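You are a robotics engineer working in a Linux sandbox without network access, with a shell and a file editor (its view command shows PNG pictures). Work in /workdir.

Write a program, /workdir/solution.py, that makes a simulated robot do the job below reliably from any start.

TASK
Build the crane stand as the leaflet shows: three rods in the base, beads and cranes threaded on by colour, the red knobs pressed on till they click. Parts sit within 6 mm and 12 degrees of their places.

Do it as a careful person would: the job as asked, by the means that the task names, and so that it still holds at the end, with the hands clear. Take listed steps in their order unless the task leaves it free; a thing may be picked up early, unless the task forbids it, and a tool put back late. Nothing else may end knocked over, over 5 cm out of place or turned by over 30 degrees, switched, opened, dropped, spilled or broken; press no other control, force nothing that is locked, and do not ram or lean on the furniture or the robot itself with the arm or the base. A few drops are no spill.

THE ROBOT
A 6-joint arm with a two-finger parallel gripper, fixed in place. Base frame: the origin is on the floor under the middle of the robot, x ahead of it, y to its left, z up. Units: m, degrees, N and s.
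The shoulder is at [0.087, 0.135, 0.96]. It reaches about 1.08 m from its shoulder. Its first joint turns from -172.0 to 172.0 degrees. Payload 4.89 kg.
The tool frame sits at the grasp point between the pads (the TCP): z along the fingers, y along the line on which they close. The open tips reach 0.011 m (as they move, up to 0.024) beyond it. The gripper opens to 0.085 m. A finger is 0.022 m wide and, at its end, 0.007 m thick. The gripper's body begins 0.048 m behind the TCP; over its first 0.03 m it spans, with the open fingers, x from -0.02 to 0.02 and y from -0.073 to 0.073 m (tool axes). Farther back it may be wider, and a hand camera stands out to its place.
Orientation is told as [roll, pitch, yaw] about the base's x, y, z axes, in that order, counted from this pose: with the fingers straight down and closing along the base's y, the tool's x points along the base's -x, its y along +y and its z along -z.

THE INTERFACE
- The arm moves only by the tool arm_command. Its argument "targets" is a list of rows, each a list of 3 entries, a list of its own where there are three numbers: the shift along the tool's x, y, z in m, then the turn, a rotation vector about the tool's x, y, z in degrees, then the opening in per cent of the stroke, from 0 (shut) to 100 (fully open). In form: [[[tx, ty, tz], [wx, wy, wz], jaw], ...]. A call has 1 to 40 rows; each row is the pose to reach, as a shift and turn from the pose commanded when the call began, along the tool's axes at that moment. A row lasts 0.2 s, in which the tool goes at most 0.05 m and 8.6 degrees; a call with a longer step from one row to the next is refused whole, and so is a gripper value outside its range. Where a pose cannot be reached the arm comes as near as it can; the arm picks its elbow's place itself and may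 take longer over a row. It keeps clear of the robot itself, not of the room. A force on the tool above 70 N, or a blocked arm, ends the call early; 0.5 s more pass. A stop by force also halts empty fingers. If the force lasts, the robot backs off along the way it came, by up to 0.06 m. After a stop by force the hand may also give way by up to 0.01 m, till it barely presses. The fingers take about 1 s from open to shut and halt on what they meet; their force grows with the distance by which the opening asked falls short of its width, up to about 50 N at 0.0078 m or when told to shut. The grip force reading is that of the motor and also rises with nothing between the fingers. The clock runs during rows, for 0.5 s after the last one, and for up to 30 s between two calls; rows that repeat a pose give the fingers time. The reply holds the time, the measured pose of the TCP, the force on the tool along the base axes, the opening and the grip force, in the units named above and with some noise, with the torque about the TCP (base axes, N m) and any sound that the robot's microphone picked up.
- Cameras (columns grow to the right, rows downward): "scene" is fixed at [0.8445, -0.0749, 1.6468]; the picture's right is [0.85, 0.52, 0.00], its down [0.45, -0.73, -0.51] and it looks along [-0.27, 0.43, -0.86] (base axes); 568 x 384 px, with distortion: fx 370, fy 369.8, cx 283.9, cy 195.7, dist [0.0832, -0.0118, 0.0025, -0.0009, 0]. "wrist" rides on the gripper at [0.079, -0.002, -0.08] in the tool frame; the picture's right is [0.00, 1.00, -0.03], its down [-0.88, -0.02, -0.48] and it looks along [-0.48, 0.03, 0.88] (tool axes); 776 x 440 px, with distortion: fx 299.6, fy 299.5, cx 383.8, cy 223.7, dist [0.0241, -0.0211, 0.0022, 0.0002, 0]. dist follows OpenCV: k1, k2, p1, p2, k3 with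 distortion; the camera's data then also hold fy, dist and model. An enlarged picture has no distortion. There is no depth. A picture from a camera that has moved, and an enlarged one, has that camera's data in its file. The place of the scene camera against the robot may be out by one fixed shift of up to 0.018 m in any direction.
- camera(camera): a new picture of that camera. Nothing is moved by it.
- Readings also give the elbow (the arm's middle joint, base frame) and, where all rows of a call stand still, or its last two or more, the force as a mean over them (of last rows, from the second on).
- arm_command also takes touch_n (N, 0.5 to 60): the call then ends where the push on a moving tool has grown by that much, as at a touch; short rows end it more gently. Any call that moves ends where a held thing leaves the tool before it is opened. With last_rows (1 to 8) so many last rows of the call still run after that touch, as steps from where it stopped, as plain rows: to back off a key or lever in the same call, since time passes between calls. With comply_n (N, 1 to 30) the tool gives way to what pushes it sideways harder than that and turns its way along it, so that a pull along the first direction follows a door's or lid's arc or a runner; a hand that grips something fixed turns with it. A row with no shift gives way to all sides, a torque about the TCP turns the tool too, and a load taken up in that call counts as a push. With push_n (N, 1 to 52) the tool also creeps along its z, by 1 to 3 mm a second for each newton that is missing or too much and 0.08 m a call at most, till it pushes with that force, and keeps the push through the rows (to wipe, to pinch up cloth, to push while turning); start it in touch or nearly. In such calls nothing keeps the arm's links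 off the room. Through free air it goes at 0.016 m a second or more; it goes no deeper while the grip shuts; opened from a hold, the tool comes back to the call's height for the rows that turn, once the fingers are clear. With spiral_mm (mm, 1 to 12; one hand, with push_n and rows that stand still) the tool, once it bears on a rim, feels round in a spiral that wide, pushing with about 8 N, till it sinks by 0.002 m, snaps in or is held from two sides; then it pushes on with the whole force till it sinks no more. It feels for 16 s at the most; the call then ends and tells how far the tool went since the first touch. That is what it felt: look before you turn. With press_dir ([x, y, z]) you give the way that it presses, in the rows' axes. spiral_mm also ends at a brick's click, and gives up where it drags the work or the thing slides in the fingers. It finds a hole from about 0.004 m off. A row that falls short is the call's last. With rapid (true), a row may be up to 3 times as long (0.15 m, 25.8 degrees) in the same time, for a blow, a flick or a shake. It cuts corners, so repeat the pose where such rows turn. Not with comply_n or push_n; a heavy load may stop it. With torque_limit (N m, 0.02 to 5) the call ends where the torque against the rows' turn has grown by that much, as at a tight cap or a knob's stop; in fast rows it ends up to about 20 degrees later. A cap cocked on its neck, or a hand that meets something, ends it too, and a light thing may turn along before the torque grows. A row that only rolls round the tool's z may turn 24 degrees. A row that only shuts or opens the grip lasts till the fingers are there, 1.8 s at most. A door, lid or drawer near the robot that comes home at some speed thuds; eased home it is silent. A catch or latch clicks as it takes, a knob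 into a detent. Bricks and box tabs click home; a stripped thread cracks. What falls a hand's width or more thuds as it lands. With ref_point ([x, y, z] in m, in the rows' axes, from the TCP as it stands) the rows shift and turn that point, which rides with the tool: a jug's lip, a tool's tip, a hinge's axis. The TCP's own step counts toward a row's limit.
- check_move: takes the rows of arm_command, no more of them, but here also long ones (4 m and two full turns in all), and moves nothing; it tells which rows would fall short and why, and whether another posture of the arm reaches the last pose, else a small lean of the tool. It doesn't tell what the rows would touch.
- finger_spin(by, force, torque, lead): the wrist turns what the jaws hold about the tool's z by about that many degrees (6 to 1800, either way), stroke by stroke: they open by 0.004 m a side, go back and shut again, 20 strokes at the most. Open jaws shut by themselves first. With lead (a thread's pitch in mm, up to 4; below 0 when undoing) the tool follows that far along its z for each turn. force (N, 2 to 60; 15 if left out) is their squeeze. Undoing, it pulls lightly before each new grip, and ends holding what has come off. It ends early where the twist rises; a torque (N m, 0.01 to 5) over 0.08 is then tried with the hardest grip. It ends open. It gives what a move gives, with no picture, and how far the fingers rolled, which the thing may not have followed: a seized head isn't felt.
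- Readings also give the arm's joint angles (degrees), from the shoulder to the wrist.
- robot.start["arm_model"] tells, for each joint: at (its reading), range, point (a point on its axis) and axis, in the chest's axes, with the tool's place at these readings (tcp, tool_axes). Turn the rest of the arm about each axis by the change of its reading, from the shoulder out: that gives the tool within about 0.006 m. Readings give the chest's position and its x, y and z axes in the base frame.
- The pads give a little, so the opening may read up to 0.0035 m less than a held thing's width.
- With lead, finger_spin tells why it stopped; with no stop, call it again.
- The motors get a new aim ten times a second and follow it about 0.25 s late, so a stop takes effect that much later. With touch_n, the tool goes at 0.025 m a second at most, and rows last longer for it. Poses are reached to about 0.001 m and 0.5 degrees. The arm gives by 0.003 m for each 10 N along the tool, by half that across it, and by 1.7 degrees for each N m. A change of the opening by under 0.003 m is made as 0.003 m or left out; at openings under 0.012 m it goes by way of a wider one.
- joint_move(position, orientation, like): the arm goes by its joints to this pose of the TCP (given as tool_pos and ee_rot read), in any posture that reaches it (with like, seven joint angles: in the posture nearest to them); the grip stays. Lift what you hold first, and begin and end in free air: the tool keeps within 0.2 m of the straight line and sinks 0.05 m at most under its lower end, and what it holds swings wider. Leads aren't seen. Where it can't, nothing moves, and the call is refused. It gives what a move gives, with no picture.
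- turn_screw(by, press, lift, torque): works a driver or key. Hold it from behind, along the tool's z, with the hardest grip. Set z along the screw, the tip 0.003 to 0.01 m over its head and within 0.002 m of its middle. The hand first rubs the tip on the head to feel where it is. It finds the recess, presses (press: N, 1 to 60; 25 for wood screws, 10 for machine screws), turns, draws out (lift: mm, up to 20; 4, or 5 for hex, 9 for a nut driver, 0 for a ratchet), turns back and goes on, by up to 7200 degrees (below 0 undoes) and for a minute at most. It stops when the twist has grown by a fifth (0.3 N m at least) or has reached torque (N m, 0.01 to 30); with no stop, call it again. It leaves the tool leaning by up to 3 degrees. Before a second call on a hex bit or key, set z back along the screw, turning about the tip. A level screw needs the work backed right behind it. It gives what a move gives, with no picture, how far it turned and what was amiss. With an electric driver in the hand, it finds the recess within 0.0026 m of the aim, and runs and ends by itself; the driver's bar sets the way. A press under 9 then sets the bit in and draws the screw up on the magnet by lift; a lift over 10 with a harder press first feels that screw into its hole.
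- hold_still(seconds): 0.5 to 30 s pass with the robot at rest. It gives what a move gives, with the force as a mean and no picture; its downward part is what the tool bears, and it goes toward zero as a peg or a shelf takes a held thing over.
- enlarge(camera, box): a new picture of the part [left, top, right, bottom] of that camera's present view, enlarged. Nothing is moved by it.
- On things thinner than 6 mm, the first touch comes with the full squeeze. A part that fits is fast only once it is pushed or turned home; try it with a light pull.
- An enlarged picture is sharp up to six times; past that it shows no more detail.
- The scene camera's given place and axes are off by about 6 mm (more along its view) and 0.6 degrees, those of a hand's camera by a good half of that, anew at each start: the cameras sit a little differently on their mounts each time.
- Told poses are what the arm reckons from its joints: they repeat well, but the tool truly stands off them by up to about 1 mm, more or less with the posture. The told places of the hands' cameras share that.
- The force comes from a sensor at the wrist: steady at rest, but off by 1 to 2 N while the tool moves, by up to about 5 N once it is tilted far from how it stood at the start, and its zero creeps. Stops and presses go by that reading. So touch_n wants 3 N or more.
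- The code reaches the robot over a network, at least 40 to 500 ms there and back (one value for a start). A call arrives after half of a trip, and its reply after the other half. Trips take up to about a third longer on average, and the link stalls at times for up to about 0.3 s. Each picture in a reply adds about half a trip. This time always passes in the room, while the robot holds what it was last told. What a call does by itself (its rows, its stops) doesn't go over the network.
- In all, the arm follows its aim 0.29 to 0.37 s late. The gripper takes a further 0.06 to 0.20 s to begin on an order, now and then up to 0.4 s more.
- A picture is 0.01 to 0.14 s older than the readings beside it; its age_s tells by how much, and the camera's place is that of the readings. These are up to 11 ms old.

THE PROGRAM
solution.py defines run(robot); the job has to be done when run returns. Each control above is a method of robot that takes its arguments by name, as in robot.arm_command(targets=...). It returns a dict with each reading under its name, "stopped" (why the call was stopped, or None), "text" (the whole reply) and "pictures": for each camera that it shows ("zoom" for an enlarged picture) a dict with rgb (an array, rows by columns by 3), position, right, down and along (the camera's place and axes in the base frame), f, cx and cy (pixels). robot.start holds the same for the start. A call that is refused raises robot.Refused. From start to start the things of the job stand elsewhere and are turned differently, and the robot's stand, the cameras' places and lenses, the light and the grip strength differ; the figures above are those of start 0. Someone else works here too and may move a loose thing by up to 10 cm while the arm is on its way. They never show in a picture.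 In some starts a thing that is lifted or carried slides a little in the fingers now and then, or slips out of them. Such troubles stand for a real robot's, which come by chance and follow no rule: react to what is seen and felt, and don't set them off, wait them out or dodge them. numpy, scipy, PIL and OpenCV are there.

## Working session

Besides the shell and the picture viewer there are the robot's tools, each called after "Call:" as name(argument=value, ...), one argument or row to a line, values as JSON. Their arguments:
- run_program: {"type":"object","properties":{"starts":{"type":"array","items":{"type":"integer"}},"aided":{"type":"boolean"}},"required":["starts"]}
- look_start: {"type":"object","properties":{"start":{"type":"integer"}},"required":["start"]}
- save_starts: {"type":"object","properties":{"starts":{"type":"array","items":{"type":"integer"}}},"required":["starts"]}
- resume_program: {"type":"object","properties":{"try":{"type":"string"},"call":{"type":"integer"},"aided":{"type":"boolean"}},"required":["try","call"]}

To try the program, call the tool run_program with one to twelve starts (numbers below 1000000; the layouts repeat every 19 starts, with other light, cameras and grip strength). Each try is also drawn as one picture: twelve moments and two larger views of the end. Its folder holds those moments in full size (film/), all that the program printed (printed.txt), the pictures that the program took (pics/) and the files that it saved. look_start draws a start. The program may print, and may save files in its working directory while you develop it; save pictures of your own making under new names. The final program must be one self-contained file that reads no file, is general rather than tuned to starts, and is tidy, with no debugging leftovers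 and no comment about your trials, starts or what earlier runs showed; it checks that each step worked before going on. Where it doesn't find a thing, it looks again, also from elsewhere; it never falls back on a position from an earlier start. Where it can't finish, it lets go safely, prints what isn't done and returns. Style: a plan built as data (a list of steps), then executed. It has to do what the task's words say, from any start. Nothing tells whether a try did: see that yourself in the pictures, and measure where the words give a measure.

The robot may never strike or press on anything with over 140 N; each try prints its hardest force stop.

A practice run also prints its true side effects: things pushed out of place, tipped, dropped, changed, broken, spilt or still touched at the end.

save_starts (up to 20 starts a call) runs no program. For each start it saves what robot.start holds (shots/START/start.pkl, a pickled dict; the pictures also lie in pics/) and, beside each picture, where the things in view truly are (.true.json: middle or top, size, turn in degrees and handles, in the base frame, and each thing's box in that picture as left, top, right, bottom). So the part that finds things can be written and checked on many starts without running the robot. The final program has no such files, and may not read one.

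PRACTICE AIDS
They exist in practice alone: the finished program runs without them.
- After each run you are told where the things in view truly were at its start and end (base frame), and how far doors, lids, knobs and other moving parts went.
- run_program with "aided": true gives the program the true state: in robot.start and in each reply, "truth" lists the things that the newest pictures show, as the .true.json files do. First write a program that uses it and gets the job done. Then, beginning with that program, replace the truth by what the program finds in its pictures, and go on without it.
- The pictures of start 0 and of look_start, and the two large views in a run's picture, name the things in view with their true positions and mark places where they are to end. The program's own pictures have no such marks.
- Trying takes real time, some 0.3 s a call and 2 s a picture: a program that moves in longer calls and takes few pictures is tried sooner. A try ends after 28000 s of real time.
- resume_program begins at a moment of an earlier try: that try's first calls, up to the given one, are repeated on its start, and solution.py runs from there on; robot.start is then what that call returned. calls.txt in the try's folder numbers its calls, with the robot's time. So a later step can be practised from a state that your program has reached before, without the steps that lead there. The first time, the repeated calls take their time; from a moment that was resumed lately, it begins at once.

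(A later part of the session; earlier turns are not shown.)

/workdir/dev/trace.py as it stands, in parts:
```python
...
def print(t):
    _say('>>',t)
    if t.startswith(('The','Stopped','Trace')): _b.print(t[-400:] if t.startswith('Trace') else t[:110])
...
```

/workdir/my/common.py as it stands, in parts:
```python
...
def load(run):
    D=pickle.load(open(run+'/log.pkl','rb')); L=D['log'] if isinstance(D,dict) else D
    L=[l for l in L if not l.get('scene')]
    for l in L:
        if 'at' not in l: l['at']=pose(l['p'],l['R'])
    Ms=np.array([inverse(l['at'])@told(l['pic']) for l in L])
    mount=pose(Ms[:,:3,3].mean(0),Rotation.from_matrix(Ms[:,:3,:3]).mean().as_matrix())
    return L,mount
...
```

Call:
run_program(
  starts=[3,18,26,35,1004,1006,1011,1014,1015,1017,1018,1019],
)

```text
start 3: the program ran to its end; ended at 828 s after 439 calls; force stops 0; side effects: none; picture: runs/017_start3/film.png
truly, at the start (base frame, m): slate crane base middle [0.595, 0.5, 0.748], turned -41.0 degrees; brass rod middle [0.852, 0.355, 0.813], turned 28.0 degrees; white paper bead middle [0.732, 0.285, 0.755], turned -152.0 degrees; small red crane middle [0.395, 0.801, 0.766], turned 35.0 degrees; white paper bead middle [0.76, 0.35, 0.747], turned -159.0 degrees; small blue crane middle [0.315, 0.745, 0.766], turned 35.0 degrees; brass rod middle [0.887, 0.307, 0.813], turned -81.0 degrees; white paper bead middle [0.807, 0.251, 0.755], turned 11.0 degrees; small yellow crane middle [0.382, 0.651, 0.766], turned 35.0 degrees; white paper bead middle [0.722, 0.222, 0.755], turned 116.0 degrees; small purple crane middle [0.461, 0.707, 0.766], turned 35.0 degrees; brass rod middle [0.961, 0.288, 0.813], turned 165.0 degrees; white paper bead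 middle [0.89, 0.154, 0.755], turned -33.0 degrees; small orange crane middle [0.261, 0.634, 0.766], turned 121.0 degrees; white paper bead middle [0.841, 0.237, 0.755], turned -22.0 degrees; small green crane middle [0.2, 0.677, 0.766], turned -61.0 degrees
truly, at the end (base frame, m): slate crane base middle [0.595, 0.5, 0.748], turned -41.0 degrees; white paper bead middle [0.681, 0.426, 0.774], turned -119.0 degrees; small red crane middle [0.51, 0.574, 0.81], turned -41.0 degrees; white paper bead middle [0.596, 0.5, 0.774], turned -133.0 degrees; small blue crane middle [0.51, 0.573, 0.865], turned -40.0 degrees; white paper bead middle [0.51, 0.573, 0.829], turned 40.0 degrees; small yellow crane middle [0.596, 0.5, 0.81], turned -40.0 degrees; white paper bead middle [0.595, 0.499, 0.829], turned 143.0 degrees; small purple crane middle [0.595, 0.499, 0.865], turned -41.0 degrees; white paper bead middle [0.51, 0.573, 0.774], turned 29.0 degrees; small orange crane middle [0.681, 0.426, 0.81], turned -40.0 degrees; white paper bead middle [0.681, 0.426, 0.829], turned -38.0 degrees; small green crane middle [0.681, 0.426, 0.865], turned -40.0 degrees; red end knob middle [0.681, 0.426, 0.885], turned 124.0 degrees; red end knob middle [0.595, 0.5, 0.885], turned 59.0 degrees; red end knob middle [0.51, 0.573, 0.885], turned -145.0 degrees
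The crane stand is built.

start 18: the program ran to its end; ended at 475 s after 189 calls; force stops 0; side effects: none; picture: runs/017_start18/film.png
truly, at the start (base frame, m): slate crane base middle [0.691, 0.451, 0.754], turned -88.0 degrees; brass rod middle [0.921, 0.334, 0.818], turned -56.0 degrees; white paper bead middle [0.752, 0.241, 0.753], turned 99.0 degrees; small red crane middle [0.513, 0.79, 0.772], turned 49.0 degrees; white paper bead middle [0.839, 0.321, 0.753], turned 157.0 degrees; small blue crane middle [0.449, 0.718, 0.772], turned 49.0 degrees; brass rod middle [0.955, 0.307, 0.818], turned 47.0 degrees; white paper bead middle [0.856, 0.194, 0.761], turned 94.0 degrees; small yellow crane middle [0.535, 0.644, 0.772], turned 49.0 degrees; white paper bead middle [0.844, 0.226, 0.761], turned 46.0 degrees; small orange crane middle [0.471, 0.571, 0.772], turned 49.0 degrees; brass rod middle [1.006, 0.219, 0.818], turned 173.0 degrees; white paper bead middle [0.75, 0.164, 0.761], turned -38.0 degrees; small green crane middle [0.318, 0.693, 0.766], turned 165.0 degrees; white paper bead middle [0.807, 0.136, 0.761], turned 87.0 degrees; small purple crane middle [0.598, 0.716, 0.772], turned 49.0 degrees
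truly, at the end (base frame, m): slate crane base middle [0.691, 0.451, 0.754], turned -88.0 degrees; brass rod middle [0.687, 0.562, 0.818], turned -41.0 degrees; white paper bead middle [0.752, 0.241, 0.753], turned 99.0 degrees; small red crane middle [0.513, 0.79, 0.772], turned 49.0 degrees; white paper bead middle [0.839, 0.321, 0.753], turned 157.0 degrees; small blue crane middle [0.449, 0.718, 0.772], turned 49.0 degrees; brass rod middle [0.874, 0.297, 0.751], turned 81.0 degrees; white paper bead middle [0.856, 0.194, 0.761], turned 94.0 degrees; small yellow crane middle [0.535, 0.644, 0.772], turned 49.0 degrees; white paper bead middle [0.844, 0.226, 0.761], turned 46.0 degrees; small orange crane middle [0.471, 0.571, 0.772], turned 49.0 degrees; brass rod middle [0.692, 0.451, 0.818], turned -159.0 degrees; white paper bead middle [0.75, 0.164, 0.761], turned -38.0 degrees; small green crane middle [0.318, 0.693, 0.766], turned 165.0 degrees; white paper bead middle [0.807, 0.136, 0.761], turned 87.0 degrees; small purple crane middle [0.598, 0.716, 0.772], turned 49.0 degrees
Stopped: gave up on: put the rod (right). Not done: put the rod (right); put the bead (left); put the bead (mi

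start 26: the program ran to its end; ended at 812 s after 450 calls; force stops 0; side effects: none; picture: runs/017_start26/film.png
truly, at the start (base frame, m): slate crane base middle [0.521, 0.347, 0.748], turned -135.0 degrees; brass rod middle [0.839, 0.204, 0.814], turned 60.0 degrees; white paper bead middle [0.672, 0.143, 0.747], turned 89.0 degrees; small red crane middle [0.455, 0.74, 0.758], turned -179.0 degrees; white paper bead middle [0.746, -0.037, 0.755], turned 53.0 degrees; small blue crane middle [0.325, 0.581, 0.766], turned 45.0 degrees; brass rod middle [0.852, 0.174, 0.814], turned -116.0 degrees; white paper bead middle [0.757, 0.038, 0.755], turned 176.0 degrees; small yellow crane middle [0.406, 0.498, 0.766], turned 45.0 degrees; white paper bead middle [0.812, 0.127, 0.755], turned -26.0 degrees; small orange crane middle [0.336, 0.429, 0.766], turned 45.0 degrees; brass rod middle [0.904, 0.172, 0.814], turned -45.0 degrees; white paper bead middle [0.89, 0.06, 0.755], turned 9.0 degrees; small purple crane middle [0.477, 0.568, 0.766], turned 45.0 degrees; white paper bead middle [0.887, 0.097, 0.755], turned 21.0 degrees; small green crane middle [0.255, 0.512, 0.766], turned 45.0 degrees
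truly, at the end (base frame, m): slate crane base middle [0.521, 0.347, 0.748], turned -135.0 degrees; white paper bead middle [0.521, 0.347, 0.774], turned 119.0 degrees; small red crane middle [0.44, 0.267, 0.811], turned 45.0 degrees; small blue crane middle [0.441, 0.267, 0.867], turned 44.0 degrees; white paper bead middle [0.603, 0.428, 0.774], turned -136.0 degrees; small yellow crane middle [0.522, 0.348, 0.811], turned 45.0 degrees; white paper bead middle [0.441, 0.267, 0.83], turned 19.0 degrees; small orange crane middle [0.521, 0.347, 0.867], turned 45.0 degrees; white paper bead middle [0.522, 0.348, 0.83], turned 42.0 degrees; small purple crane middle [0.602, 0.428, 0.811], turned 45.0 degrees; white paper bead middle [0.603, 0.428, 0.83], turned 20.0 degrees; small green crane middle [0.603, 0.428, 0.867], turned 45.0 degrees; red end knob middle [0.441, 0.267, 0.886], turned -68.0 degrees; red end knob middle [0.602, 0.428, 0.886], turned -161.0 degrees; red end knob middle [0.521, 0.347, 0.886], turned 88.0 degrees; crane board middle [0.366, 0.539, 0.743], turned -45.0 degrees
The crane stand is built.

start 35: the program ran to its end; ended at 493 s after 146 calls; force stops 0; side effects: none; picture: runs/017_start35/film.png
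truly, at the start (base frame, m): slate crane base middle [0.596, 0.529, 0.748], turned 49.0 degrees; brass rod middle [0.896, 0.333, 0.811], turned 0.0 degrees; white paper bead middle [0.727, 0.208, 0.755], turned 152.0 degrees; small red crane middle [0.562, 0.838, 0.758], turned 124.0 degrees; white paper bead middle [0.815, 0.359, 0.747], turned 95.0 degrees; small green crane middle [0.254, 0.701, 0.758], turned 146.0 degrees; brass rod middle [0.924, 0.323, 0.811], turned 54.0 degrees; white paper bead middle [0.773, 0.177, 0.755], turned -88.0 degrees; small yellow crane middle [0.473, 0.635, 0.765], turned 51.0 degrees; white paper bead middle [0.9, 0.249, 0.755], turned -155.0 degrees; small orange crane middle [0.413, 0.561, 0.765], turned 51.0 degrees; brass rod middle [0.984, 0.255, 0.811], turned -159.0 degrees; white paper bead middle [0.843, 0.128, 0.755], turned -88.0 degrees; small purple crane middle [0.532, 0.709, 0.765], turned 51.0 degrees; white paper bead middle [0.9, 0.147, 0.755], turned -22.0 degrees; small blue crane middle [0.324, 0.763, 0.76], turned -78.0 degrees
truly, at the end (base frame, m): slate crane base middle [0.596, 0.529, 0.748], turned 49.0 degrees; brass rod middle [0.629, 0.411, 0.738], turned 75.0 degrees; white paper bead middle [0.727, 0.208, 0.755], turned 152.0 degrees; small red crane middle [0.562, 0.838, 0.758], turned 124.0 degrees; white paper bead middle [0.815, 0.359, 0.747], turned 95.0 degrees; small green crane middle [0.254, 0.701, 0.758], turned 146.0 degrees; brass rod middle [0.524, 0.446, 0.811], turned 70.0 degrees; white paper bead middle [0.773, 0.177, 0.755], turned -88.0 degrees; small yellow crane middle [0.473, 0.635, 0.765], turned 51.0 degrees; white paper bead middle [0.9, 0.249, 0.755], turned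 -155.0 degrees; small orange crane middle [0.413, 0.561, 0.765], turned 51.0 degrees; brass rod middle [0.596, 0.529, 0.811], turned -143.0 degrees; white paper bead middle [0.843, 0.128, 0.755], turned -88.0 degrees; small purple crane middle [0.532, 0.709, 0.765], turned 51.0 degrees; white paper bead middle [0.9, 0.147, 0.755], turned -22.0 degrees; small blue crane middle [0.324, 0.763, 0.76], turned -78.0 degrees
Stopped: gave up on: put the rod (right). Not done: put the rod (right); put the bead (left); put the bead (mi

start 1004: the program ran to its end; ended at 859 s after 458 calls; force stops 0; side effects: none; picture: runs/017_start1004/film.png
truly, at the start (base frame, m): slate crane base middle [0.596, 0.529, 0.748], turned 49.0 degrees; brass rod middle [0.896, 0.333, 0.811], turned 0.0 degrees; white paper bead middle [0.727, 0.208, 0.755], turned 152.0 degrees; small red crane middle [0.562, 0.838, 0.758], turned 124.0 degrees; white paper bead middle [0.815, 0.359, 0.747], turned 95.0 degrees; small green crane middle [0.254, 0.701, 0.758], turned 146.0 degrees; brass rod middle [0.924, 0.323, 0.811], turned 54.0 degrees; white paper bead middle [0.773, 0.177, 0.755], turned -88.0 degrees; small yellow crane middle [0.473, 0.635, 0.765], turned 51.0 degrees; white paper bead middle [0.9, 0.249, 0.755], turned -155.0 degrees; small orange crane middle [0.413, 0.561, 0.765], turned 51.0 degrees; brass rod middle [0.984, 0.255, 0.811], turned -159.0 degrees; white paper bead middle [0.843, 0.128, 0.755], turned -88.0 degrees; small purple crane middle [0.532, 0.709, 0.765], turned 51.0 degrees; white paper bead middle [0.9, 0.147, 0.755], turned -22.0 degrees; small blue crane middle [0.323, 0.76, 0.76], turned -79.0 degrees
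truly, at the end (base frame, m): slate crane base middle [0.596, 0.529, 0.748], turned 49.0 degrees; white paper bead middle [0.596, 0.529, 0.828], turned -177.0 degrees; small red crane middle [0.524, 0.447, 0.808], turned 47.0 degrees; white paper bead middle [0.668, 0.611, 0.773], turned 106.0 degrees; small green crane middle [0.523, 0.446, 0.862], turned 49.0 degrees; white paper bead middle [0.524, 0.446, 0.828], turned -58.0 degrees; small yellow crane middle [0.596, 0.529, 0.808], turned 48.0 degrees; white paper bead middle [0.668, 0.612, 0.828], turned -110.0 degrees; small orange crane middle [0.596, 0.53, 0.862], turned 49.0 degrees; brass rod middle [0.668, 0.612, 0.811], turned -143.0 degrees; white paper bead middle [0.523, 0.446, 0.773], turned -57.0 degrees; small purple crane middle [0.668, 0.612, 0.808], turned 49.0 degrees; white paper bead middle [0.596, 0.529, 0.773], turned 6.0 degrees; small blue crane middle [0.668, 0.612, 0.862], turned 49.0 degrees; red end knob middle [0.668, 0.612, 0.882], turned -53.0 degrees; red end knob middle [0.524, 0.446, 0.881], turned 102.0 degrees
The crane stand is built.

start 1006: the program ran to its end; ended at 423 s after 203 calls; force stops 0; side effects: none; picture: runs/017_start1006/film.png
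truly, at the start (base frame, m): slate crane base middle [0.691, 0.451, 0.754], turned -88.0 degrees; brass rod middle [0.921, 0.334, 0.818], turned -56.0 degrees; white paper bead middle [0.753, 0.24, 0.753], turned 99.0 degrees; small red crane middle [0.513, 0.79, 0.772], turned 49.0 degrees; white paper bead middle [0.839, 0.321, 0.753], turned 157.0 degrees; small blue crane middle [0.449, 0.718, 0.772], turned 49.0 degrees; brass rod middle [0.955, 0.306, 0.818], turned 47.0 degrees; white paper bead middle [0.856, 0.194, 0.761], turned 94.0 degrees; small yellow crane middle [0.535, 0.644, 0.772], turned 49.0 degrees; white paper bead middle [0.844, 0.226, 0.761], turned 46.0 degrees; small orange crane middle [0.471, 0.571, 0.772], turned 49.0 degrees; brass rod middle [1.006, 0.219, 0.818], turned 173.0 degrees; white paper bead middle [0.75, 0.164, 0.761], turned -38.0 degrees; white paper bead middle [0.807, 0.136, 0.761], turned 87.0 degrees; small purple crane middle [0.598, 0.716, 0.772], turned 49.0 degrees; red end knob middle [0.935, 0.094, 0.758], turned 139.0 degrees
truly, at the end (base frame, m): slate crane base middle [0.714, 0.426, 0.754], turned -80.0 degrees; brass rod middle [0.694, 0.536, 0.818], turned -32.0 degrees; white paper bead middle [0.753, 0.24, 0.753], turned 99.0 degrees; small red crane middle [0.513, 0.79, 0.772], turned 49.0 degrees; white paper bead middle [0.839, 0.321, 0.753], turned 157.0 degrees; small blue crane middle [0.449, 0.718, 0.772], turned 49.0 degrees; brass rod middle [0.713, 0.426, 0.818], turned 70.0 degrees; small yellow crane middle [0.535, 0.644, 0.772], turned 49.0 degrees; white paper bead middle [0.844, 0.226, 0.761], turned 46.0 degrees; small orange crane middle [0.471, 0.571, 0.772], turned 49.0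 degrees; brass rod middle [1.065, 0.207, 0.751], turned 75.0 degrees; small green crane middle [0.318, 0.693, 0.766], turned 165.0 degrees; small purple crane middle [0.598, 0.716, 0.772], turned 49.0 degrees; red end knob middle [0.935, 0.094, 0.758], turned 139.0 degrees; red end knob middle [0.975, 0.222, 0.758], turned 71.0 degrees; bead board middle [0.895, 0.189, 0.752], turned -46.0 degrees
Stopped: gave up on: put the rod (right). Not done: put the rod (right); put the bead (left); put the bead (mi

start 1011: the program ran to its end; ended at 1041 s after 498 calls; force stops 0; side effects: none; picture: runs/017_start1011/film.png
truly, at the start (base frame, m): slate crane base middle [0.24, 0.646, 0.764], turned 54.0 degrees; brass rod middle [0.524, 0.763, 0.83], turned -84.0 degrees; white paper bead middle [0.461, 0.56, 0.77], turned 24.0 degrees; small red crane middle [-0.086, 0.769, 0.782], turned 85.0 degrees; white paper bead middle [0.488, 0.674, 0.77], turned -41.0 degrees; small purple crane middle [0.03, 0.758, 0.782], turned 85.0 degrees; brass rod middle [0.578, 0.743, 0.83], turned -144.0 degrees; white paper bead middle [0.571, 0.596, 0.77], turned -154.0 degrees; small yellow crane middle [0.021, 0.659, 0.782], turned 85.0 degrees; white paper bead middle [0.544, 0.602, 0.77], turned 81.0 degrees; small blue crane middle [-0.096, 0.67, 0.782], turned 85.0 degrees; brass rod middle [0.63, 0.706, 0.83], turned -90.0 degrees; white paper bead middle [0.519, 0.536, 0.77], turned -148.0 degrees; small green crane middle [-0.193, 0.534, 0.776], turned 122.0 degrees; white paper bead middle [0.646, 0.59, 0.77], turned -26.0 degrees; small orange crane middle [0.011, 0.56, 0.782], turned 85.0 degrees
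truly, at the end (base frame, m): slate crane base middle [0.24, 0.646, 0.764], turned 54.0 degrees; white paper bead middle [0.174, 0.553, 0.79], turned 40.0 degrees; small red crane middle [0.173, 0.553, 0.827], turned 55.0 degrees; white paper bead middle [0.24, 0.647, 0.79], turned -24.0 degrees; small purple crane middle [0.174, 0.553, 0.883], turned 53.0 degrees; white paper bead middle [0.307, 0.74, 0.847], turned -139.0 degrees; small yellow crane middle [0.241, 0.646, 0.827], turned 54.0 degrees; white paper bead middle [0.241, 0.646, 0.847], turned 141.0 degrees; small blue crane middle [0.241, 0.646, 0.883], turned 51.0 degrees; brass rod middle [0.308, 0.74, 0.83], turned -75.0 degrees; white paper bead middle [0.308, 0.74, 0.79], turned -136.0 degrees; small green crane middle [0.308, 0.739, 0.827], turned 57.0 degrees; white paper bead middle [0.174, 0.554, 0.847], turned -8.0 degrees; small orange crane middle [0.308, 0.741, 0.883], turned -105.0 degrees; red end knob middle [0.173, 0.553, 0.903], turned 162.0 degrees; red end knob middle [0.334, 0.808, 0.759], turned 133.0 degrees
Stopped: gave up on: put the knob (right). Not done: put the knob (right); press the knob (right); straighten

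start 1014: the program ran to its end; ended at 421 s after 127 calls; force stops 0; side effects: none; picture: runs/017_start1014/film.png
truly, at the start (base frame, m): slate crane base middle [0.521, 0.347, 0.748], turned -135.0 degrees; brass rod middle [0.839, 0.204, 0.814], turned 60.0 degrees; white paper bead middle [0.672, 0.143, 0.747], turned 89.0 degrees; small red crane middle [0.455, 0.74, 0.758], turned -179.0 degrees; white paper bead middle [0.746, -0.037, 0.755], turned 53.0 degrees; small blue crane middle [0.325, 0.581, 0.766], turned 45.0 degrees; brass rod middle [0.852, 0.174, 0.814], turned -116.0 degrees; white paper bead middle [0.757, 0.038, 0.755], turned 176.0 degrees; small yellow crane middle [0.406, 0.498, 0.766], turned 45.0 degrees; white paper bead middle [0.812, 0.127, 0.755], turned -26.0 degrees; small orange crane middle [0.336, 0.429, 0.766], turned 45.0 degrees; brass rod middle [0.904, 0.172, 0.814], turned -45.0 degrees; white paper bead middle [0.89, 0.06, 0.755], turned 9.0 degrees; small purple crane middle [0.477, 0.568, 0.766], turned 45.0 degrees; white paper bead middle [0.887, 0.097, 0.755], turned 21.0 degrees; small green crane middle [0.255, 0.512, 0.766], turned 45.0 degrees
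truly, at the end (base frame, m): slate crane base middle [0.521, 0.347, 0.748], turned -135.0 degrees; brass rod middle [0.522, 0.347, 0.814], turned 91.0 degrees; small red crane middle [0.455, 0.74, 0.758], turned -179.0 degrees; white paper bead middle [0.746, -0.037, 0.755], turned 53.0 degrees; small blue crane middle [0.325, 0.581, 0.766], turned 45.0 degrees; brass rod middle [0.44, 0.267, 0.814], turned -100.0 degrees; white paper bead middle [0.757, 0.038, 0.755], turned 176.0 degrees; small yellow crane middle [0.406, 0.498, 0.766], turned 45.0 degrees; white paper bead middle [0.812, 0.127, 0.755], turned -26.0 degrees; small orange crane middle [0.336, 0.429, 0.766], turned 45.0 degrees; brass rod middle [0.661, 0.374, 0.754], turned 14.0 degrees; white paper bead middle [0.89, 0.06, 0.755], turned 9.0 degrees; small purple crane middle [0.477, 0.568, 0.766], turned 45.0 degrees; white paper bead middle [0.887, 0.097, 0.755], turned 21.0 degrees; small green crane middle [0.255, 0.512, 0.766], turned 45.0 degrees; red end knob middle [0.697, 0.012, 0.753], turned -99.0 degrees
Stopped: gave up on: put the rod (right). Not done: put the rod (right); put the bead (left); put the bead (mi

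start 1015: the program ran to its end; ended at 845 s after 336 calls; force stops 0; side effects: crane bead12 was dropped, not set down; picture: runs/017_start1015/film.png
truly, at the start (base frame, m): slate crane base middle [0.583, 0.466, 0.757], turned -39.0 degrees; brass rod middle [0.823, 0.335, 0.821], turned -83.0 degrees; white paper bead middle [0.746, 0.243, 0.764], turned -69.0 degrees; small red crane middle [0.391, 0.788, 0.774], turned 49.0 degrees; white paper bead middle [0.714, 0.209, 0.764], turned -103.0 degrees; small green crane middle [0.181, 0.67, 0.767], turned 120.0 degrees; brass rod middle [0.852, 0.302, 0.821], turned -34.0 degrees; white paper bead middle [0.82, 0.165, 0.764], turned -75.0 degrees; small yellow crane middle [0.414, 0.642, 0.774], turned 49.0 degrees; white paper bead middle [0.785, 0.299, 0.764], turned -171.0 degrees; small blue crane middle [0.329, 0.715, 0.774], turned 49.0 degrees; brass rod middle [0.905, 0.292, 0.821], turned -27.0 degrees; white paper bead middle [0.871, 0.158, 0.764], turned 27.0 degrees; small orange crane middle [0.352, 0.569, 0.774], turned 49.0 degrees; white paper bead middle [0.851, 0.228, 0.764], turned 48.0 degrees; small purple crane middle [0.477, 0.715, 0.774], turned 49.0 degrees
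truly, at the end (base frame, m): slate crane base middle [0.583, 0.466, 0.757], turned -39.0 degrees; brass rod middle [0.497, 0.536, 0.821], turned -55.0 degrees; white paper bead middle [0.497, 0.536, 0.837], turned -84.0 degrees; small red crane middle [0.497, 0.536, 0.818], turned -39.0 degrees; white paper bead middle [0.67, 0.397, 0.782], turned -81.0 degrees; small green crane middle [0.181, 0.67, 0.767], turned 120.0 degrees; brass rod middle [0.583, 0.467, 0.821], turned -20.0 degrees; white paper bead middle [0.583, 0.467, 0.782], turned -39.0 degrees; small yellow crane middle [0.582, 0.467, 0.818], turned -41.0 degrees; white paper bead middle [0.582, 0.466, 0.837], turned 159.0 degrees; brass rod middle [0.669, 0.397, 0.821], turned -11.0 degrees; white paper bead middle [0.497, 0.536, 0.782], turned 63.0 degrees; small orange crane middle [0.67, 0.397, 0.818], turned -38.0 degrees; white paper bead middle [0.598, 0.396, 0.751], turned 64.0 degrees; small purple crane middle [0.477, 0.715, 0.774], turned 49.0 degrees; red end knob middle [0.862, 0.262, 0.761], turned -160.0 degrees
Stopped: gave up on: put the bead (right). Not done: put the bead (right); straighten the cranes; put the gree

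start 1017: the program ran to its end; ended at 886 s after 476 calls; force stops 0; side effects: none; picture: runs/017_start1017/film.png
truly, at the start (base frame, m): slate crane base middle [0.634, 0.502, 0.747], turned -76.0 degrees; brass rod middle [0.906, 0.363, 0.811], turned 158.0 degrees; white paper bead middle [0.769, 0.332, 0.746], turned -17.0 degrees; small red crane middle [0.482, 0.818, 0.765], turned 37.0 degrees; white paper bead middle [0.822, 0.183, 0.754], turned 96.0 degrees; small green crane middle [0.246, 0.713, 0.757], turned -52.0 degrees; brass rod middle [0.94, 0.322, 0.811], turned 100.0 degrees; white paper bead middle [0.804, 0.242, 0.754], turned -70.0 degrees; small yellow crane middle [0.474, 0.67, 0.765], turned 37.0 degrees; white paper bead middle [0.878, 0.18, 0.754], turned 146.0 degrees; small blue crane middle [0.406, 0.76, 0.765], turned 37.0 degrees; brass rod middle [0.979, 0.285, 0.811], turned 6.0 degrees; white paper bead middle [0.887, 0.279, 0.754], turned 113.0 degrees; small orange crane middle [0.327, 0.6, 0.757], turned 176.0 degrees; white paper bead middle [0.776, 0.123, 0.754], turned -173.0 degrees; small purple crane middle [0.55, 0.728, 0.765], turned 37.0 degrees
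truly, at the end (base frame, m): slate crane base middle [0.634, 0.502, 0.747], turned -76.0 degrees; white paper bead middle [0.634, 0.501, 0.773], turned 6.0 degrees; small red crane middle [0.607, 0.609, 0.808], turned -73.0 degrees; white paper bead middle [0.607, 0.609, 0.827], turned 142.0 degrees; small green crane middle [0.606, 0.609, 0.862], turned -76.0 degrees; white paper bead middle [0.661, 0.395, 0.827], turned -70.0 degrees; small yellow crane middle [0.634, 0.502, 0.808], turned -74.0 degrees; white paper bead middle [0.661, 0.394, 0.773], turned -175.0 degrees; small blue crane middle [0.634, 0.501, 0.862], turned -76.0 degrees; white paper bead middle [0.634, 0.502, 0.827], turned 98.0 degrees; small orange crane middle [0.662, 0.395, 0.808], turned -76.0 degrees; white paper bead middle [0.607, 0.61, 0.773], turned -124.0 degrees; small purple crane middle [0.661, 0.395, 0.862], turned -76.0 degrees; red end knob middle [0.607, 0.609, 0.881], turned -27.0 degrees; red end knob middle [0.661, 0.395, 0.881], turned 129.0 degrees; red end knob middle [0.634, 0.502, 0.881], turned 56.0 degrees
The crane stand is built.

start 1018: the program ran to its end; ended at 877 s after 468 calls; force stops 0; side effects: none; picture: runs/017_start1018/film.png
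truly, at the start (base frame, m): slate crane base middle [0.618, 0.525, 0.747], turned -152.0 degrees; brass rod middle [0.888, 0.376, 0.811], turned 13.0 degrees; white paper bead middle [0.787, 0.246, 0.754], turned -155.0 degrees; small red crane middle [0.451, 0.78, 0.765], turned 43.0 degrees; white paper bead middle [0.852, 0.322, 0.754], turned 136.0 degrees; small purple crane middle [0.538, 0.86, 0.757], turned 68.0 degrees; brass rod middle [0.931, 0.344, 0.811], turned -75.0 degrees; white paper bead middle [0.699, 0.248, 0.754], turned 95.0 degrees; small yellow crane middle [0.459, 0.633, 0.765], turned 43.0 degrees; white paper bead middle [0.83, 0.277, 0.754], turned -14.0 degrees; small orange crane middle [0.389, 0.567, 0.765], turned 43.0 degrees; brass rod middle [0.964, 0.262, 0.811], turned 101.0 degrees; white paper bead middle [0.903, 0.17, 0.754], turned 121.0 degrees; small blue crane middle [0.382, 0.714, 0.765], turned 43.0 degrees; white paper bead middle [0.951, 0.288, 0.754], turned -151.0 degrees; small green crane middle [0.312, 0.649, 0.765], turned 43.0 degrees
truly, at the end (base frame, m): slate crane base middle [0.618, 0.525, 0.747], turned -152.0 degrees; white paper bead middle [0.522, 0.473, 0.827], turned -140.0 degrees; small red crane middle [0.521, 0.473, 0.808], turned 29.0 degrees; white paper bead middle [0.619, 0.526, 0.827], turned 166.0 degrees; small purple crane middle [0.521, 0.473, 0.862], turned 31.0 degrees; white paper bead middle [0.715, 0.578, 0.773], turned -104.0 degrees; small yellow crane middle [0.618, 0.525, 0.808], turned 29.0 degrees; white paper bead middle [0.619, 0.526, 0.773], turned 14.0 degrees; small orange crane middle [0.618, 0.525, 0.862], turned 28.0 degrees; white paper bead middle [0.521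, 0.473, 0.773], turned 140.0 degrees; small blue crane middle [0.715, 0.577, 0.808], turned 29.0 degrees; white paper bead middle [0.716, 0.577, 0.827], turned -106.0 degrees; small green crane middle [0.715, 0.578, 0.862], turned 29.0 degrees; red end knob middle [0.521, 0.473, 0.881], turned 3.0 degrees; red end knob middle [0.618, 0.525, 0.881], turned 40.0 degrees; red end knob middle [0.715, 0.578, 0.881], turned 167.0 degrees
The crane stand is built.

start 1019: the program ran to its end; ended at 873 s after 447 calls; force stops 0; side effects: none; picture: runs/017_start1019/film.png
truly, at the start (base frame, m): slate crane base middle [0.595, 0.428, 0.761], turned -85.0 degrees; brass rod middle [0.869, 0.307, 0.829], turned -115.0 degrees; white paper bead middle [0.678, 0.212, 0.768], turned 37.0 degrees; small red crane middle [0.466, 0.849, 0.771], turned -93.0 degrees; white paper bead middle [0.822, 0.264, 0.768], turned 157.0 degrees; small blue crane middle [0.324, 0.694, 0.779], turned 45.0 degrees; brass rod middle [0.895, 0.276, 0.829], turned 109.0 degrees; white paper bead middle [0.752, 0.178, 0.768], turned 155.0 degrees; small yellow crane middle [0.408, 0.609, 0.779], turned 45.0 degrees; white paper bead middle [0.784, 0.207, 0.768], turned -130.0 degrees; small orange crane middle [0.336, 0.537, 0.779], turned 45.0 degrees; brass rod middle [0.924, 0.216, 0.829], turned 178.0 degrees; white paper bead middle [0.786, 0.11, 0.768], turned 136.0 degrees; small purple crane middle [0.48, 0.681, 0.779], turned 45.0 degrees; white paper bead middle [0.711, 0.111, 0.768], turned -21.0 degrees; red end knob middle [0.657, 0.153, 0.765], turned -2.0 degrees
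truly, at the end (base frame, m): slate crane base middle [0.595, 0.428, 0.761], turned -85.0 degrees; white paper bead middle [0.595, 0.428, 0.846], turned 66.0 degrees; small red crane middle [0.585, 0.545, 0.825], turned -85.0 degrees; white paper bead middle [0.605, 0.311, 0.788], turned 164.0 degrees; small blue crane middle [0.586, 0.545, 0.883], turned -85.0 degrees; white paper bead middle [0.595, 0.428, 0.788], turned -159.0 degrees; small yellow crane middle [0.595, 0.428, 0.825], turned -87.0 degrees; white paper bead middle [0.586, 0.545, 0.846], turned -99.0 degrees; small orange crane middle [0.595, 0.428, 0.883], turned -85.0 degrees; white paper bead middle [0.605, 0.311, 0.846], turned 106.0 degrees; small purple crane middle [0.606, 0.311, 0.825], turned -84.0 degrees; white paper bead middle [0.585, 0.544, 0.788], turned -1.0 degrees; small green crane middle [0.605, 0.31, 0.883], turned -85.0 degrees; red end knob middle [0.585, 0.545, 0.903], turned 27.0 degrees; red end knob middle [0.605, 0.31, 0.903], turned 126.0 degrees; red end knob middle [0.595, 0.428, 0.903], turned -123.0 degrees
The crane stand is built.
```

```bash
cd /workdir/runs && for n in 18 35 1006 1014; do echo "=== $n"; awk '/left the tool|>>|  ! /{p=1} p' 017_start$n/trace.txt | grep -v "shape score\|load kept\|take cost" | cut -c1-150 | sed 's/red1 ora1 yel1 gre1.* blu1.* pur1//' | head -24; done
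```

```text
=== 18
[63 42s]     ! stopped in row 13: the force on the tool changed by as much as was ask None [0.6 0.4 1.5] [689.  450.3 887.2]
[64 42s]   lower False (0, 0) drop 0.0 vs seat [-0.03 -0.5  32.86] F [ 0.5 -0.3  0.4] q [ 25.  36.  85. 141.  88.  -5.]
[72 43s]     ! stopped in row 4: the force on the tool changed by as much as was aske None [ 0.6 -0.2  1.5] [688.9 450.3 906.3]
[73 43s]   lower False (0, 0) drop 0.0 vs seat [-0.2  -0.15 32.49] F [0.4 0.2 0.1] q [ 25.  36.  83. 137.  89.  -4.]
[81 44s]     ! stopped in row 12: the force on the tool changed by as much as was ask None [ 1.5 -0.1  1.7] [689.3 451.4 887.5]
[82 44s]   lower False (0, 0) drop 0.0 vs seat [-0.91  1.45 32.65] F [0.6 0.1 0.2] q [ 25.  36.  84. 139.  88.  -5.]
[84 44s]     ! stopped in row 12: the force on the tool changed by as much as was ask None [ 0.3 -0.8  1.4] [690.2 451.9 887.4]
[85 44s]   lower False (2.5, 0) drop 0.0 vs seat [ 1.3   2.65 32.64] F [0.2 0.  0.2] q [ 25.  36.  84. 139.  88.  -5.]
[87 44s]     ! stopped in row 4: the force on the tool changed by as much as was aske None [0.4 0.3 1.5] [687.5 449.8 906.2]
[88 44s]   lower False (-2.5, 0) drop 0.0 vs seat [-2.16 -0.36 32.66] F [ 0.4 -0.3  0.5] q [ 25.  36.  85. 140.  89.  -4.]
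[96 45s]     ! stopped in row 13: the force on the tool changed by as much as was ask None [ 0.4 -0.3  2.3] [688.6 450.8 887.2]
[97 45s]   lower False (0, 0) drop 0.0 vs seat [-0.63  0.01 32.66] F [0.7 0.2 0.2] q [ 25.  36.  84. 139.  88.  -5.]
[99 45s]     ! stopped in row 5: the force on the tool changed by as much as was aske None [ 0.3 -0.1  1.3] [687.8 452.5 906.3]
[100 45s]   lower False (0, 2.5) drop 0.0 vs seat [-0.86  2.74 32.48] F [0.2 0.2 0.5] q [ 25.  36.  85. 140.  88.  -4.]
[102 45s]     ! stopped in row 13: the force on the tool changed by as much as was ask None [0.3 0.7 1.6] [689.6 448.8 887.3]
[103 45s]   lower False (0, -2.5) drop 0.0 vs seat [ 2.22 -3.56 32.89] F [0.6 0.3 0.7] q [ 25.  36.  84. 139.  89.  -5.]
[105 45s]     ! stopped in row 4: the force on the tool changed by as much as was aske None [ 0.7 -0.4  1.5] [692.1 451.8 906.1]
[106 45s]   lower False (4, 0) drop 0.0 vs seat [ 3.45  3.28 32.48] F [0.4 0.  0.2] q [ 25.  36.  84. 139.  88.  -5.]
[108 45s]     ! stopped in row 4: the force on the tool changed by as much as was aske None [0.6 0.3 1.6] [685.1 448.5 906.3]
[109 45s]   lower False (-4, 0) drop 0.0 vs seat [-3.44 -1.45 32.38] F [0.3 0.1 0.7] q [ 25.  35.  86. 140.  88.  -4.]
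[111 45s]     ! stopped in row 21: the force on the tool changed by as much as was ask None [0.6 0.  1.5] [952.4 306.5 889.7]
[113 45s] >> put the rod (middle): it would not go on
[118 46s]   measure rod score 0.85/0.84 at [1006.75  218.93  749.01] lean 0.2 yaw -0.0 moved [2.17 0.9  0.78]
[122 46s]   taken gap 3.60 width 3.56 offcentre 0.00
=== 35
[41 50s]     ! stopped in row 13: the held thing left the tool; the commanded pose is None [ 0.7 -0.4 -0.2] [637.2 403.7 914.4]
[48 60s] register [0.64 0.4  0.74] rod2 bea6 kno3 rin3 peg11 
[48 67s] register [0.6  0.53 0.76] rod2 bea6 kno3 rin3 peg11 
[54 75s] register [0.5  0.43 0.74] rod3* bea6 kno3 rin3 peg11 
[54 81s] register [0.6  0.53 0.76] rod3* bea6 kno3 rin3 peg11 
[54 81s] >> put the rod (left): it slipped out of the fingers
[59 83s]   measure rod score 0.85/0.85 at [924.98 322.42 741.21] lean 0.2 yaw 0.0 moved [0.19 1.11 0.44]
[63 83s]   taken gap 3.60 width 3.53 offcentre 0.00
[71 84s]   lower True (0, 0) drop 0.0 vs seat [ 0.19 -0.04 -0.17] F [-0.1 -0.4  4.6] q [ 32.  26. 103. 139.  90.   2.]
[75 84s] STEP put the rod (middle)
[80 84s]   measure rod score 0.85/0.84 at [985.5  255.37 741.53] lean 0.1 yaw -0.0 moved [1.47 1.34 0.76]
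[84 84s]   taken gap 3.60 width 3.53 offcentre -0.00
[92 85s]   lower True (0, 0) drop 0.0 vs seat [-0.4  -0.25 -0.15] F [ 0.7 -0.3  2.1] q [ 35.  36.  91. 148.  92.   5.]
[96 85s] STEP put the rod (right)
[103 98s] register [0.63 0.41 0.74] rod1* bea6 kno3 rin3 peg11 
[103 106s] register [0.6  0.53 0.76] rod1* bea6 kno3 rin3 peg11 
[103 106s] >> put the rod (right): the hand cannot get at it
[109 119s] register [0.63 0.41 0.74] rod1* bea6 kno3 rin3 peg11 
[109 127s] register [0.6  0.53 0.76] rod1* bea6 kno3 rin3 peg11 
[109 127s] >> put the rod (right): the hand cannot get at it
[115 138s] register [0.63 0.41 0.74] rod1* bea6 kno3 rin3 peg11 
[115 145s] register [0.6  0.53 0.76] rod1* bea6 kno3 rin3 peg11 
[115 145s] >> put the rod (right): the hand cannot get at it
[121 157s] register [0.63 0.41 0.74] rod1* bea6 kno3 rin3 peg11 
=== 1006
[106 61s]     ! stopped in row 2: the force on the tool changed by as much as was aske None [-1.   0.   0.3] [693.6 339.3 913.2]
[107 61s]   lower False (0, 0) drop 0.0 vs seat [-0.31 -1.59 33.08] F [-1.2  0.8  0.6] q [ 18.  30.  96. 145.  92.   3.]
[115 61s]     ! stopped in row 11: the force on the tool changed by as much as was ask None [-1.6  0.6  0.7] [695.8 336.2 894.7]
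[116 62s]   lower False (0, 0) drop 0.0 vs seat [-0.05 -1.2  32.74] F [-1.7  0.7  0.1] q [ 17.  30.  96. 147.  91.   2.]
[124 62s]     ! stopped in row 2: the force on the tool changed by as much as was aske None [-1.1 -0.4 -0.1] [696.4 335.  913.1]
[125 62s]   lower False (0, 0) drop 0.0 vs seat [-0.96 -0.74 33.35] F [-0.3 -0.1 -0.1] q [ 18.  29.  97. 148.  91.   3.]
[127 62s]     ! stopped in row 10: the force on the tool changed by as much as was ask None [-1.2  0.5  0.8] [698.1 336.  894.7]
[128 62s]   lower False (2.5, 0) drop 0.0 vs seat [ 2.83 -0.26 33.08] F [-0.9  0.9 -0.9] q [ 17.  30.  97. 149.  91.   3.]
[130 62s]     ! stopped in row 10: the force on the tool changed by as much as was ask None [-0.8  0.4  0.7] [693.1 335.1 894.7]
[131 62s]   lower False (-2.5, 0) drop 0.0 vs seat [-2.44 -1.81 32.88] F [-2.   0.3 -0.5] q [ 17.  29.  98. 149.  91.   3.]
[139 63s]     ! stopped in row 2: the force on the tool changed by as much as was aske None [-1.1  0.7 -0.6] [697.2 333.7 913.1]
[140 63s]   lower False (0, 0) drop 0.0 vs seat [-1.2  -1.64 32.71] F [-1.2  0.9 -0.1] q [ 17.  29.  98. 149.  91.   2.]
[142 63s]     ! stopped in row 10: the force on the tool changed by as much as was ask None [-0.8 -0.5  0.5] [695.5 336.5 894.7]
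[143 63s]   lower False (0, 2.5) drop 0.0 vs seat [-0.03  1.39 33.13] F [-1.4 -1.5 -1.2] q [ 17.  29.  98. 150.  91.   3.]
[145 63s]     ! stopped in row 10: the force on the tool changed by as much as was ask None [-1.7  1.5  0.6] [696.8 332.8 894.8]
[146 63s]   lower False (0, -2.5) drop 0.0 vs seat [ 0.66 -3.   32.94] F [-1.7  2.2 -1.3] q [ 17.  29.  98. 150.  90.   2.]
[148 63s]     ! stopped in row 9: the force on the tool changed by as much as was aske None [-2.2  0.8 -1.3] [700.  334.7 895.1]
[149 63s]   lower False (4, 0) drop 0.0 vs seat [ 4.1  -0.17 33.82] F [-1.5  0.3 -1.1] q [ 17.  30.  97. 149.  91.   2.]
[151 63s]     ! stopped in row 10: the force on the tool changed by as much as was ask None [-0.7  1.4  0.3] [692.8 333.7 895. ]
[152 63s]   lower False (-4, 0) drop 0.0 vs seat [-3.55 -2.47 32.92] F [-1.4  0.3 -0.3] q [ 17.  29.  98. 150.  91.   2.]
[154 63s]     ! stopped in row 8: the force on the tool changed by as much as was aske None [-0.7  0.3  1.1] [1003.   218.5  912.3]
[156 63s] >> put the rod (right): it would not go on
[161 64s]   measure rod None moved None
[168 77s] register [1.01 0.22 0.75] rod1* bea6 kno3 rin3 peg8 
=== 1014
[42 39s]     ! stopped in row 15: the force on the tool changed by as much as was ask None [-0.2 -0.3  0.9] [440.2 266.8 876.3]
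[42 39s]   lower True (0, 0) drop 0.0 vs seat [-0.68  0.14  1.08] F [-0.2 -0.3  0.9] q [ 18.   7. 125. 132.  90.   3.]
[46 39s] STEP put the rod (middle)
[51 40s]   measure rod score 0.80/0.75 at [838.6  204.82 742.82] lean 0.2 yaw 0.0 moved [ 0.22  0.48 -0.69]
[55 40s]   taken gap 4.00 width 3.64 offcentre 0.00
[63 41s]     ! stopped in row 15: the force on the tool changed by as much as was ask None [ 0.1 -0.9  0. ] [521.1 347.5 877. ]
[63 41s]   lower True (0, 0) drop 0.0 vs seat [-0.03 -0.51  2.15] F [ 0.1 -0.9  0. ] q [ 24.  21. 107. 128.  90.  -6.]
[67 41s] STEP put the rod (right)
[72 42s]   measure rod score 0.84/0.84 at [902.89 170.38 743.46] lean 0.5 yaw -0.0 moved [ 0.06 -0.38 -0.05]
[76 42s]   taken gap 3.60 width 3.64 offcentre 0.00
[77 42s]     ! stopped in row 19: the held thing left the tool; the commanded pose is None [ 0.2 -0.8 -0.1] [637.5 407.1 919.2]
[84 54s] register [0.64 0.41 0.74] rod1* bea6 kno3 rin3 peg8 
[84 62s] register [0.52 0.35 0.76] rod1* bea6 kno3 rin3 peg8 
[84 63s] >> put the rod (right): it slipped out of the fingers
[90 74s] register [0.66 0.37 0.74] rod1* bea6 kno3 rin3 peg8 
[90 82s] register [0.52 0.35 0.76] rod1* bea6 kno3 rin3 peg8 
[90 82s] >> put the rod (right): the hand cannot get at it
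[96 93s] register [0.66 0.37 0.74] rod1* bea6 kno3 rin3 peg8 
[96 99s] register [0.52 0.35 0.76] rod1* bea6 kno3 rin3 peg8 
[96 99s] >> put the rod (right): the hand cannot get at it
[102 110s] register [0.66 0.37 0.74] rod1* bea6 kno3 rin3 peg9 
[102 118s] register [0.52 0.35 0.76] rod1* bea6 kno3 rin3 peg9 
[102 118s] >> put the rod (right): the hand cannot get at it
[108 130s] register [0.66 0.37 0.74] rod1* bea6 kno3 rin3 peg9 
```

```bash
cd /workdir/runs && for n in 3 26 1004 1011 1015 1017 1018 1019; do echo "=== $n"; grep "left the tool\|>>\|thud\|stroke" 017_start$n/trace.txt | cut -c1-150 | head -12; done
```

```text
=== 3
[439 94s] >> The crane stand is built.
=== 26
[245 83s] >> put the bead (middle): it is not where it was seen
[450 102s] >> The crane stand is built.
=== 1004
[330 84s] >> put the blue crane (right): the fingers met something
[448 95s]   stroke orange crane 22.8 (35, array([ 26.,  32.,  95., 139.,  74.,  38.]))
[458 98s] >> The crane stand is built.
=== 1011
[455 97s] >> put the knob (right): it is not seen in its place
[461 100s] >> put the knob (right): the hand cannot get at it
[467 104s] >> put the knob (right): the hand cannot get at it
[473 107s] >> put the knob (right): the hand cannot get at it
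[479 111s] >> put the knob (right): the hand cannot get at it
[485 115s] >> put the knob (right): the hand cannot get at it
[491 118s] >> put the knob (right): the hand cannot get at it
[497 122s] >> put the knob (right): the hand cannot get at it
[497 122s] >> Stopped: gave up on: put the knob (right). Not done: put the knob (right); press the knob (right); straighten the cranes.
=== 1015
[251 93s]     ! stopped in row 26: the held thing left the tool; the commanded pose is thud [-0.5  0.3 -0.2] [613.5 442.5 946. ]
[266 110s] >> put the bead (middle): it is not seen in its place
[293 130s] >> put the bead (right): the hand cannot get at it
[299 149s] >> put the bead (right): the hand cannot get at it
[305 167s] >> put the bead (right): the hand cannot get at it
[311 185s] >> put the bead (right): the hand cannot get at it
[317 202s] >> put the bead (right): the hand cannot get at it
[323 220s] >> put the bead (right): the hand cannot get at it
[329 237s] >> put the bead (right): the hand cannot get at it
[335 255s] >> put the bead (right): the hand cannot get at it
[335 255s] >> Stopped: gave up on: put the bead (right). Not done: put the bead (right); straighten the cranes; put the green crane (left); put the bl
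=== 1017
[130 108s] >> put the bead (left): it is not where it was seen
[476 149s] >> The crane stand is built.
=== 1018
[34 38s]     ! stopped in row 7: the held thing left the tool; the commanded pose is  None [-0.2  0.6 -0.4] [929.8 343.7 913.7]
[41 50s] >> put the rod (left): it slipped out of the fingers
[154 63s]     ! stopped in row 6: the held thing left the tool; the commanded pose is  None [0.3 0.8 0.4] [721.1 329.9 854.8]
[161 77s] >> put the bead (right): it slipped out of the fingers
[468 116s] >> The crane stand is built.
=== 1019
[330 91s] >> put the green crane (right): the fingers met something
[447 102s] >> The crane stand is built.
```

```bash
cd /workdir/my && python - <<'E'
from common import *
for d,cs in (('017_start18',(42,43,44,63,72)),('014_start18',(42,63)),('017_start1006',(106,115)),('017_start1014',(42,))):
    st,L=pickle.load(open(f'/workdir/runs/{d}/calls.pkl','rb'))
    for c in cs:
        n,k,e=L[c-1]
        if n=='arm_command': print(d,c,{a:b for a,b in k.items() if a!='targets'},np.array([r[0][2] for r in k['targets']])*1000,k['targets'][0][2],e['stopped'],e['force'],e['moment'],e['grip_force'],e['finger_gap'],e['clock']-L[c-2][2].get('clock',0))
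E
head -45 ../runs/017_start18/trace.txt | cut -c1-170 | sed -n 6,26p; sed -n 60,65p ../runs/017_start18/calls.txt | cut -c1-400
```

```text
017_start18 42 {'touch_n': 5.0} [ 3.33  6.61  9.89 11.2  12.51 13.82 15.13 16.44 17.75 21.78 25.81 29.84 31.15 32.46 33.77] 0.0 None [-0.4, -0.2, 4.0] [-0.07, 0.09, 0.02] 67.3 0.0036 3.8999999999999915
017_start18 43 {} [0. 0.] 13.602213736648645 None [0.3, -0.1, 0.5] [0.01, 0.05, 0.04] 0.0 0.012 1.6000000000000085
017_start18 44 {} [ -5.3  -17.95 -33.04 -45.69 -50.99] 13.602213736648645 None [0.4, -0.1, -0.4] [0.02, 0.02, 0.01] 0.1 0.012 1.8999999999999915
017_start18 63 {'touch_n': 5.0} [ 3.06  6.19  9.32 10.58 11.83 13.08 14.33 15.59 16.84 20.69 24.54 28.39 29.64 30.89 32.14] 0.0 stopped in row 13: the force on the tool changed by as much as was asked; the commanded pose now lies on the row's line, as far along as the tool got [0.6, 0.4, 1.5] [-0.04, 0.09, 0.01] 66.7 0.0036 3.3000000000000114
017_start18 72 {'touch_n': 5.0} [ 3.15  6.33  9.5  10.77 12.04 13.31 14.58 15.85 17.12 21.03 24.93 28.84 30.11 31.38 32.65] 0.0 stopped in row 4: the force on the tool changed by as much as was asked; the commanded pose now lies on the row's line, as far along as the tool got [0.6, -0.2, 1.5] [0.03, 0.09, 0.04] 67.2 0.0036 1.6000000000000227
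014_start18 42 {'touch_n': 5.0} [ 3.31  6.6   9.88 11.19 12.5  13.82 15.13 16.44 17.76 21.79 25.83 29.86 31.17 32.49 33.8 ] 0.0 None [-0.7, -0.2, 4.4] [-0.08, 0.08, 0.01] 66.7 0.0036 3.8999999999999915
014_start18 63 {'touch_n': 5.0} [ 3.08  6.2   9.33 10.58 11.83 13.07 14.32 15.57 16.82 20.66 24.5  28.34 29.59 30.84 32.08] 0.0 stopped in row 15: the force on the tool changed by as much as was asked; the commanded pose now lies on the row's line, as far along as the tool got [0.1, 0.2, 1.3] [0.0, 0.12, 0.03] 66.6 0.0036 4.1000000000000085
017_start1006 106 {'touch_n': 5.0} [ 6.69  9.81 12.93 14.18 15.43 16.68 17.93 19.18 20.43 24.29 28.14 32.   33.25 34.5  35.75] 0.0 stopped in row 2: the force on the tool changed by as much as was asked; the commanded pose now lies on the row's line, as far along as the tool got [-1.0, 0.0, 0.3] [0.01, -0.09, 0.02] 52.5 0.0035 1.0
017_start1006 115 {'touch_n': 5.0} [ 3.22  6.33  9.45 10.69 11.94 13.18 14.43 15.67 16.92 20.76 24.6  28.45 29.69 30.94 32.18] 0.0 stopped in row 11: the force on the tool changed by as much as was asked; the commanded pose now lies on the row's line, as far along as the tool got [-1.6, 0.6, 0.7] [0.01, -0.14, 0.02] 52.3 0.0035 2.799999999999983
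017_start1014 42 {'touch_n': 5.0} [ 3.51  6.84 10.17 11.51 12.84 14.17 15.51 16.84 18.17 22.41 26.65 30.89 32.22 33.56 34.89] 0.0 stopped in row 15: the force on the tool changed by as much as was asked; the commanded pose now lies on the row's line, as far along as the tool got [-0.2, -0.3, 0.9] [0.03, -0.02, 0.02] 37.5 0.0036 4.1000000000000085
[25 38s] STEP put the rod (left)
[30 39s]     shape score 0.85/0.84 at [921.52 334.4  887.5 ] lean 0.1 yaw -0.0 moved [0.1  0.08 0.76]
[30 39s]   measure rod score 0.85/0.84 at [921.83 334.28 748.98] lean 0.1 yaw -0.0 moved [0.41 1.3  0.75]
[30 39s]   take cost 9 tilt 10 open 13.6 q [ 13.  64.  33. 107.  90.  -2.]
[34 39s]   taken gap 3.60 width 3.56 offcentre 0.00
[38 39s]     shape score 0.69/0.67 at [687.55 562.68 766.97] lean 0.0 yaw -0.0 moved [-0.37  2.13 -0.09]
[40 40s]   load kept rod 0.91 [ 0.65 -0.08 -0.12] [ 0.03  0.33 -0.01] | 0.91 [-2.94 -0.39  9.46] [ 0.16 -1.55 -0.03]
[42 40s]   lower True (0, 0) drop 0.0 vs seat [-0.13 -0.39  0.91] F [-0.4 -0.2  4. ] q [ 33.  49.  61. 121.  91.   3.]
[46 40s]     shape score 0.93/0.93 at [688.02 562.44 886.69] lean 0.1 yaw -88.0 moved [ 0.47 -0.24  0.  ]
[46 40s] STEP put the rod (middle)
[51 41s]     shape score 0.86/0.86 at [955.41 307.01 887.18] lean 0.3 yaw -0.0 moved [-0.11 -0.07  0.44]
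[51 41s]   measure rod score 0.86/0.86 at [955.36 306.35 748.66] lean 0.3 yaw -0.0 moved [1.09 1.29 0.43]
[51 41s]   take cost 18 tilt 20 open 13.6 q [ 10.  62.  41. 123.  89.  -4.]
[55 41s]   taken gap 3.60 width 3.56 offcentre 0.00
[59 42s]     shape score 0.65/0.64 at [691.69 451.83 766.29] lean 0.1 yaw -0.0 moved [ 0.32 -0.3  -0.68]
[61 42s]   load kept rod 0.74 [-0.32  0.01  0.12] [-0.01 -0.17  0.  ] | 0.82 [-7.12 -0.63 12.42] [ 0.27 -3.81 -0.11]
[63 42s]     ! stopped in row 13: the force on the tool changed by as much as was ask None [0.6 0.4 1.5] [689.  450.3 887.2]
[64 42s]   lower False (0, 0) drop 0.0 vs seat [-0.03 -0.5  32.86] F [ 0.5 -0.3  0.4] q [ 25.  36.  85. 141.  88.  -5.]
[68 43s]     shape score 0.66/0.65 at [691.45 451.58 767.24] lean 0.2 yaw -0.0 moved [-0.24 -0.26  0.95]
[70 43s]   load kept rod 0.80 [-4.56 -0.27  1.56] [ 0.14 -2.4  -0.05] | 0.85 [ 4.53 -0.08  7.26] [ 0.06  2.37 -0.02]
[72 43s]     ! stopped in row 4: the force on the tool changed by as much as was aske None [ 0.6 -0.2  1.5] [688.9 450.3 906.3]
60 135.0 s enlarge
61 135.4 s enlarge
62 137.7 s arm_command
63 141.0 s arm_command
64 142.7 s arm_command
65 144.4 s arm_command
```

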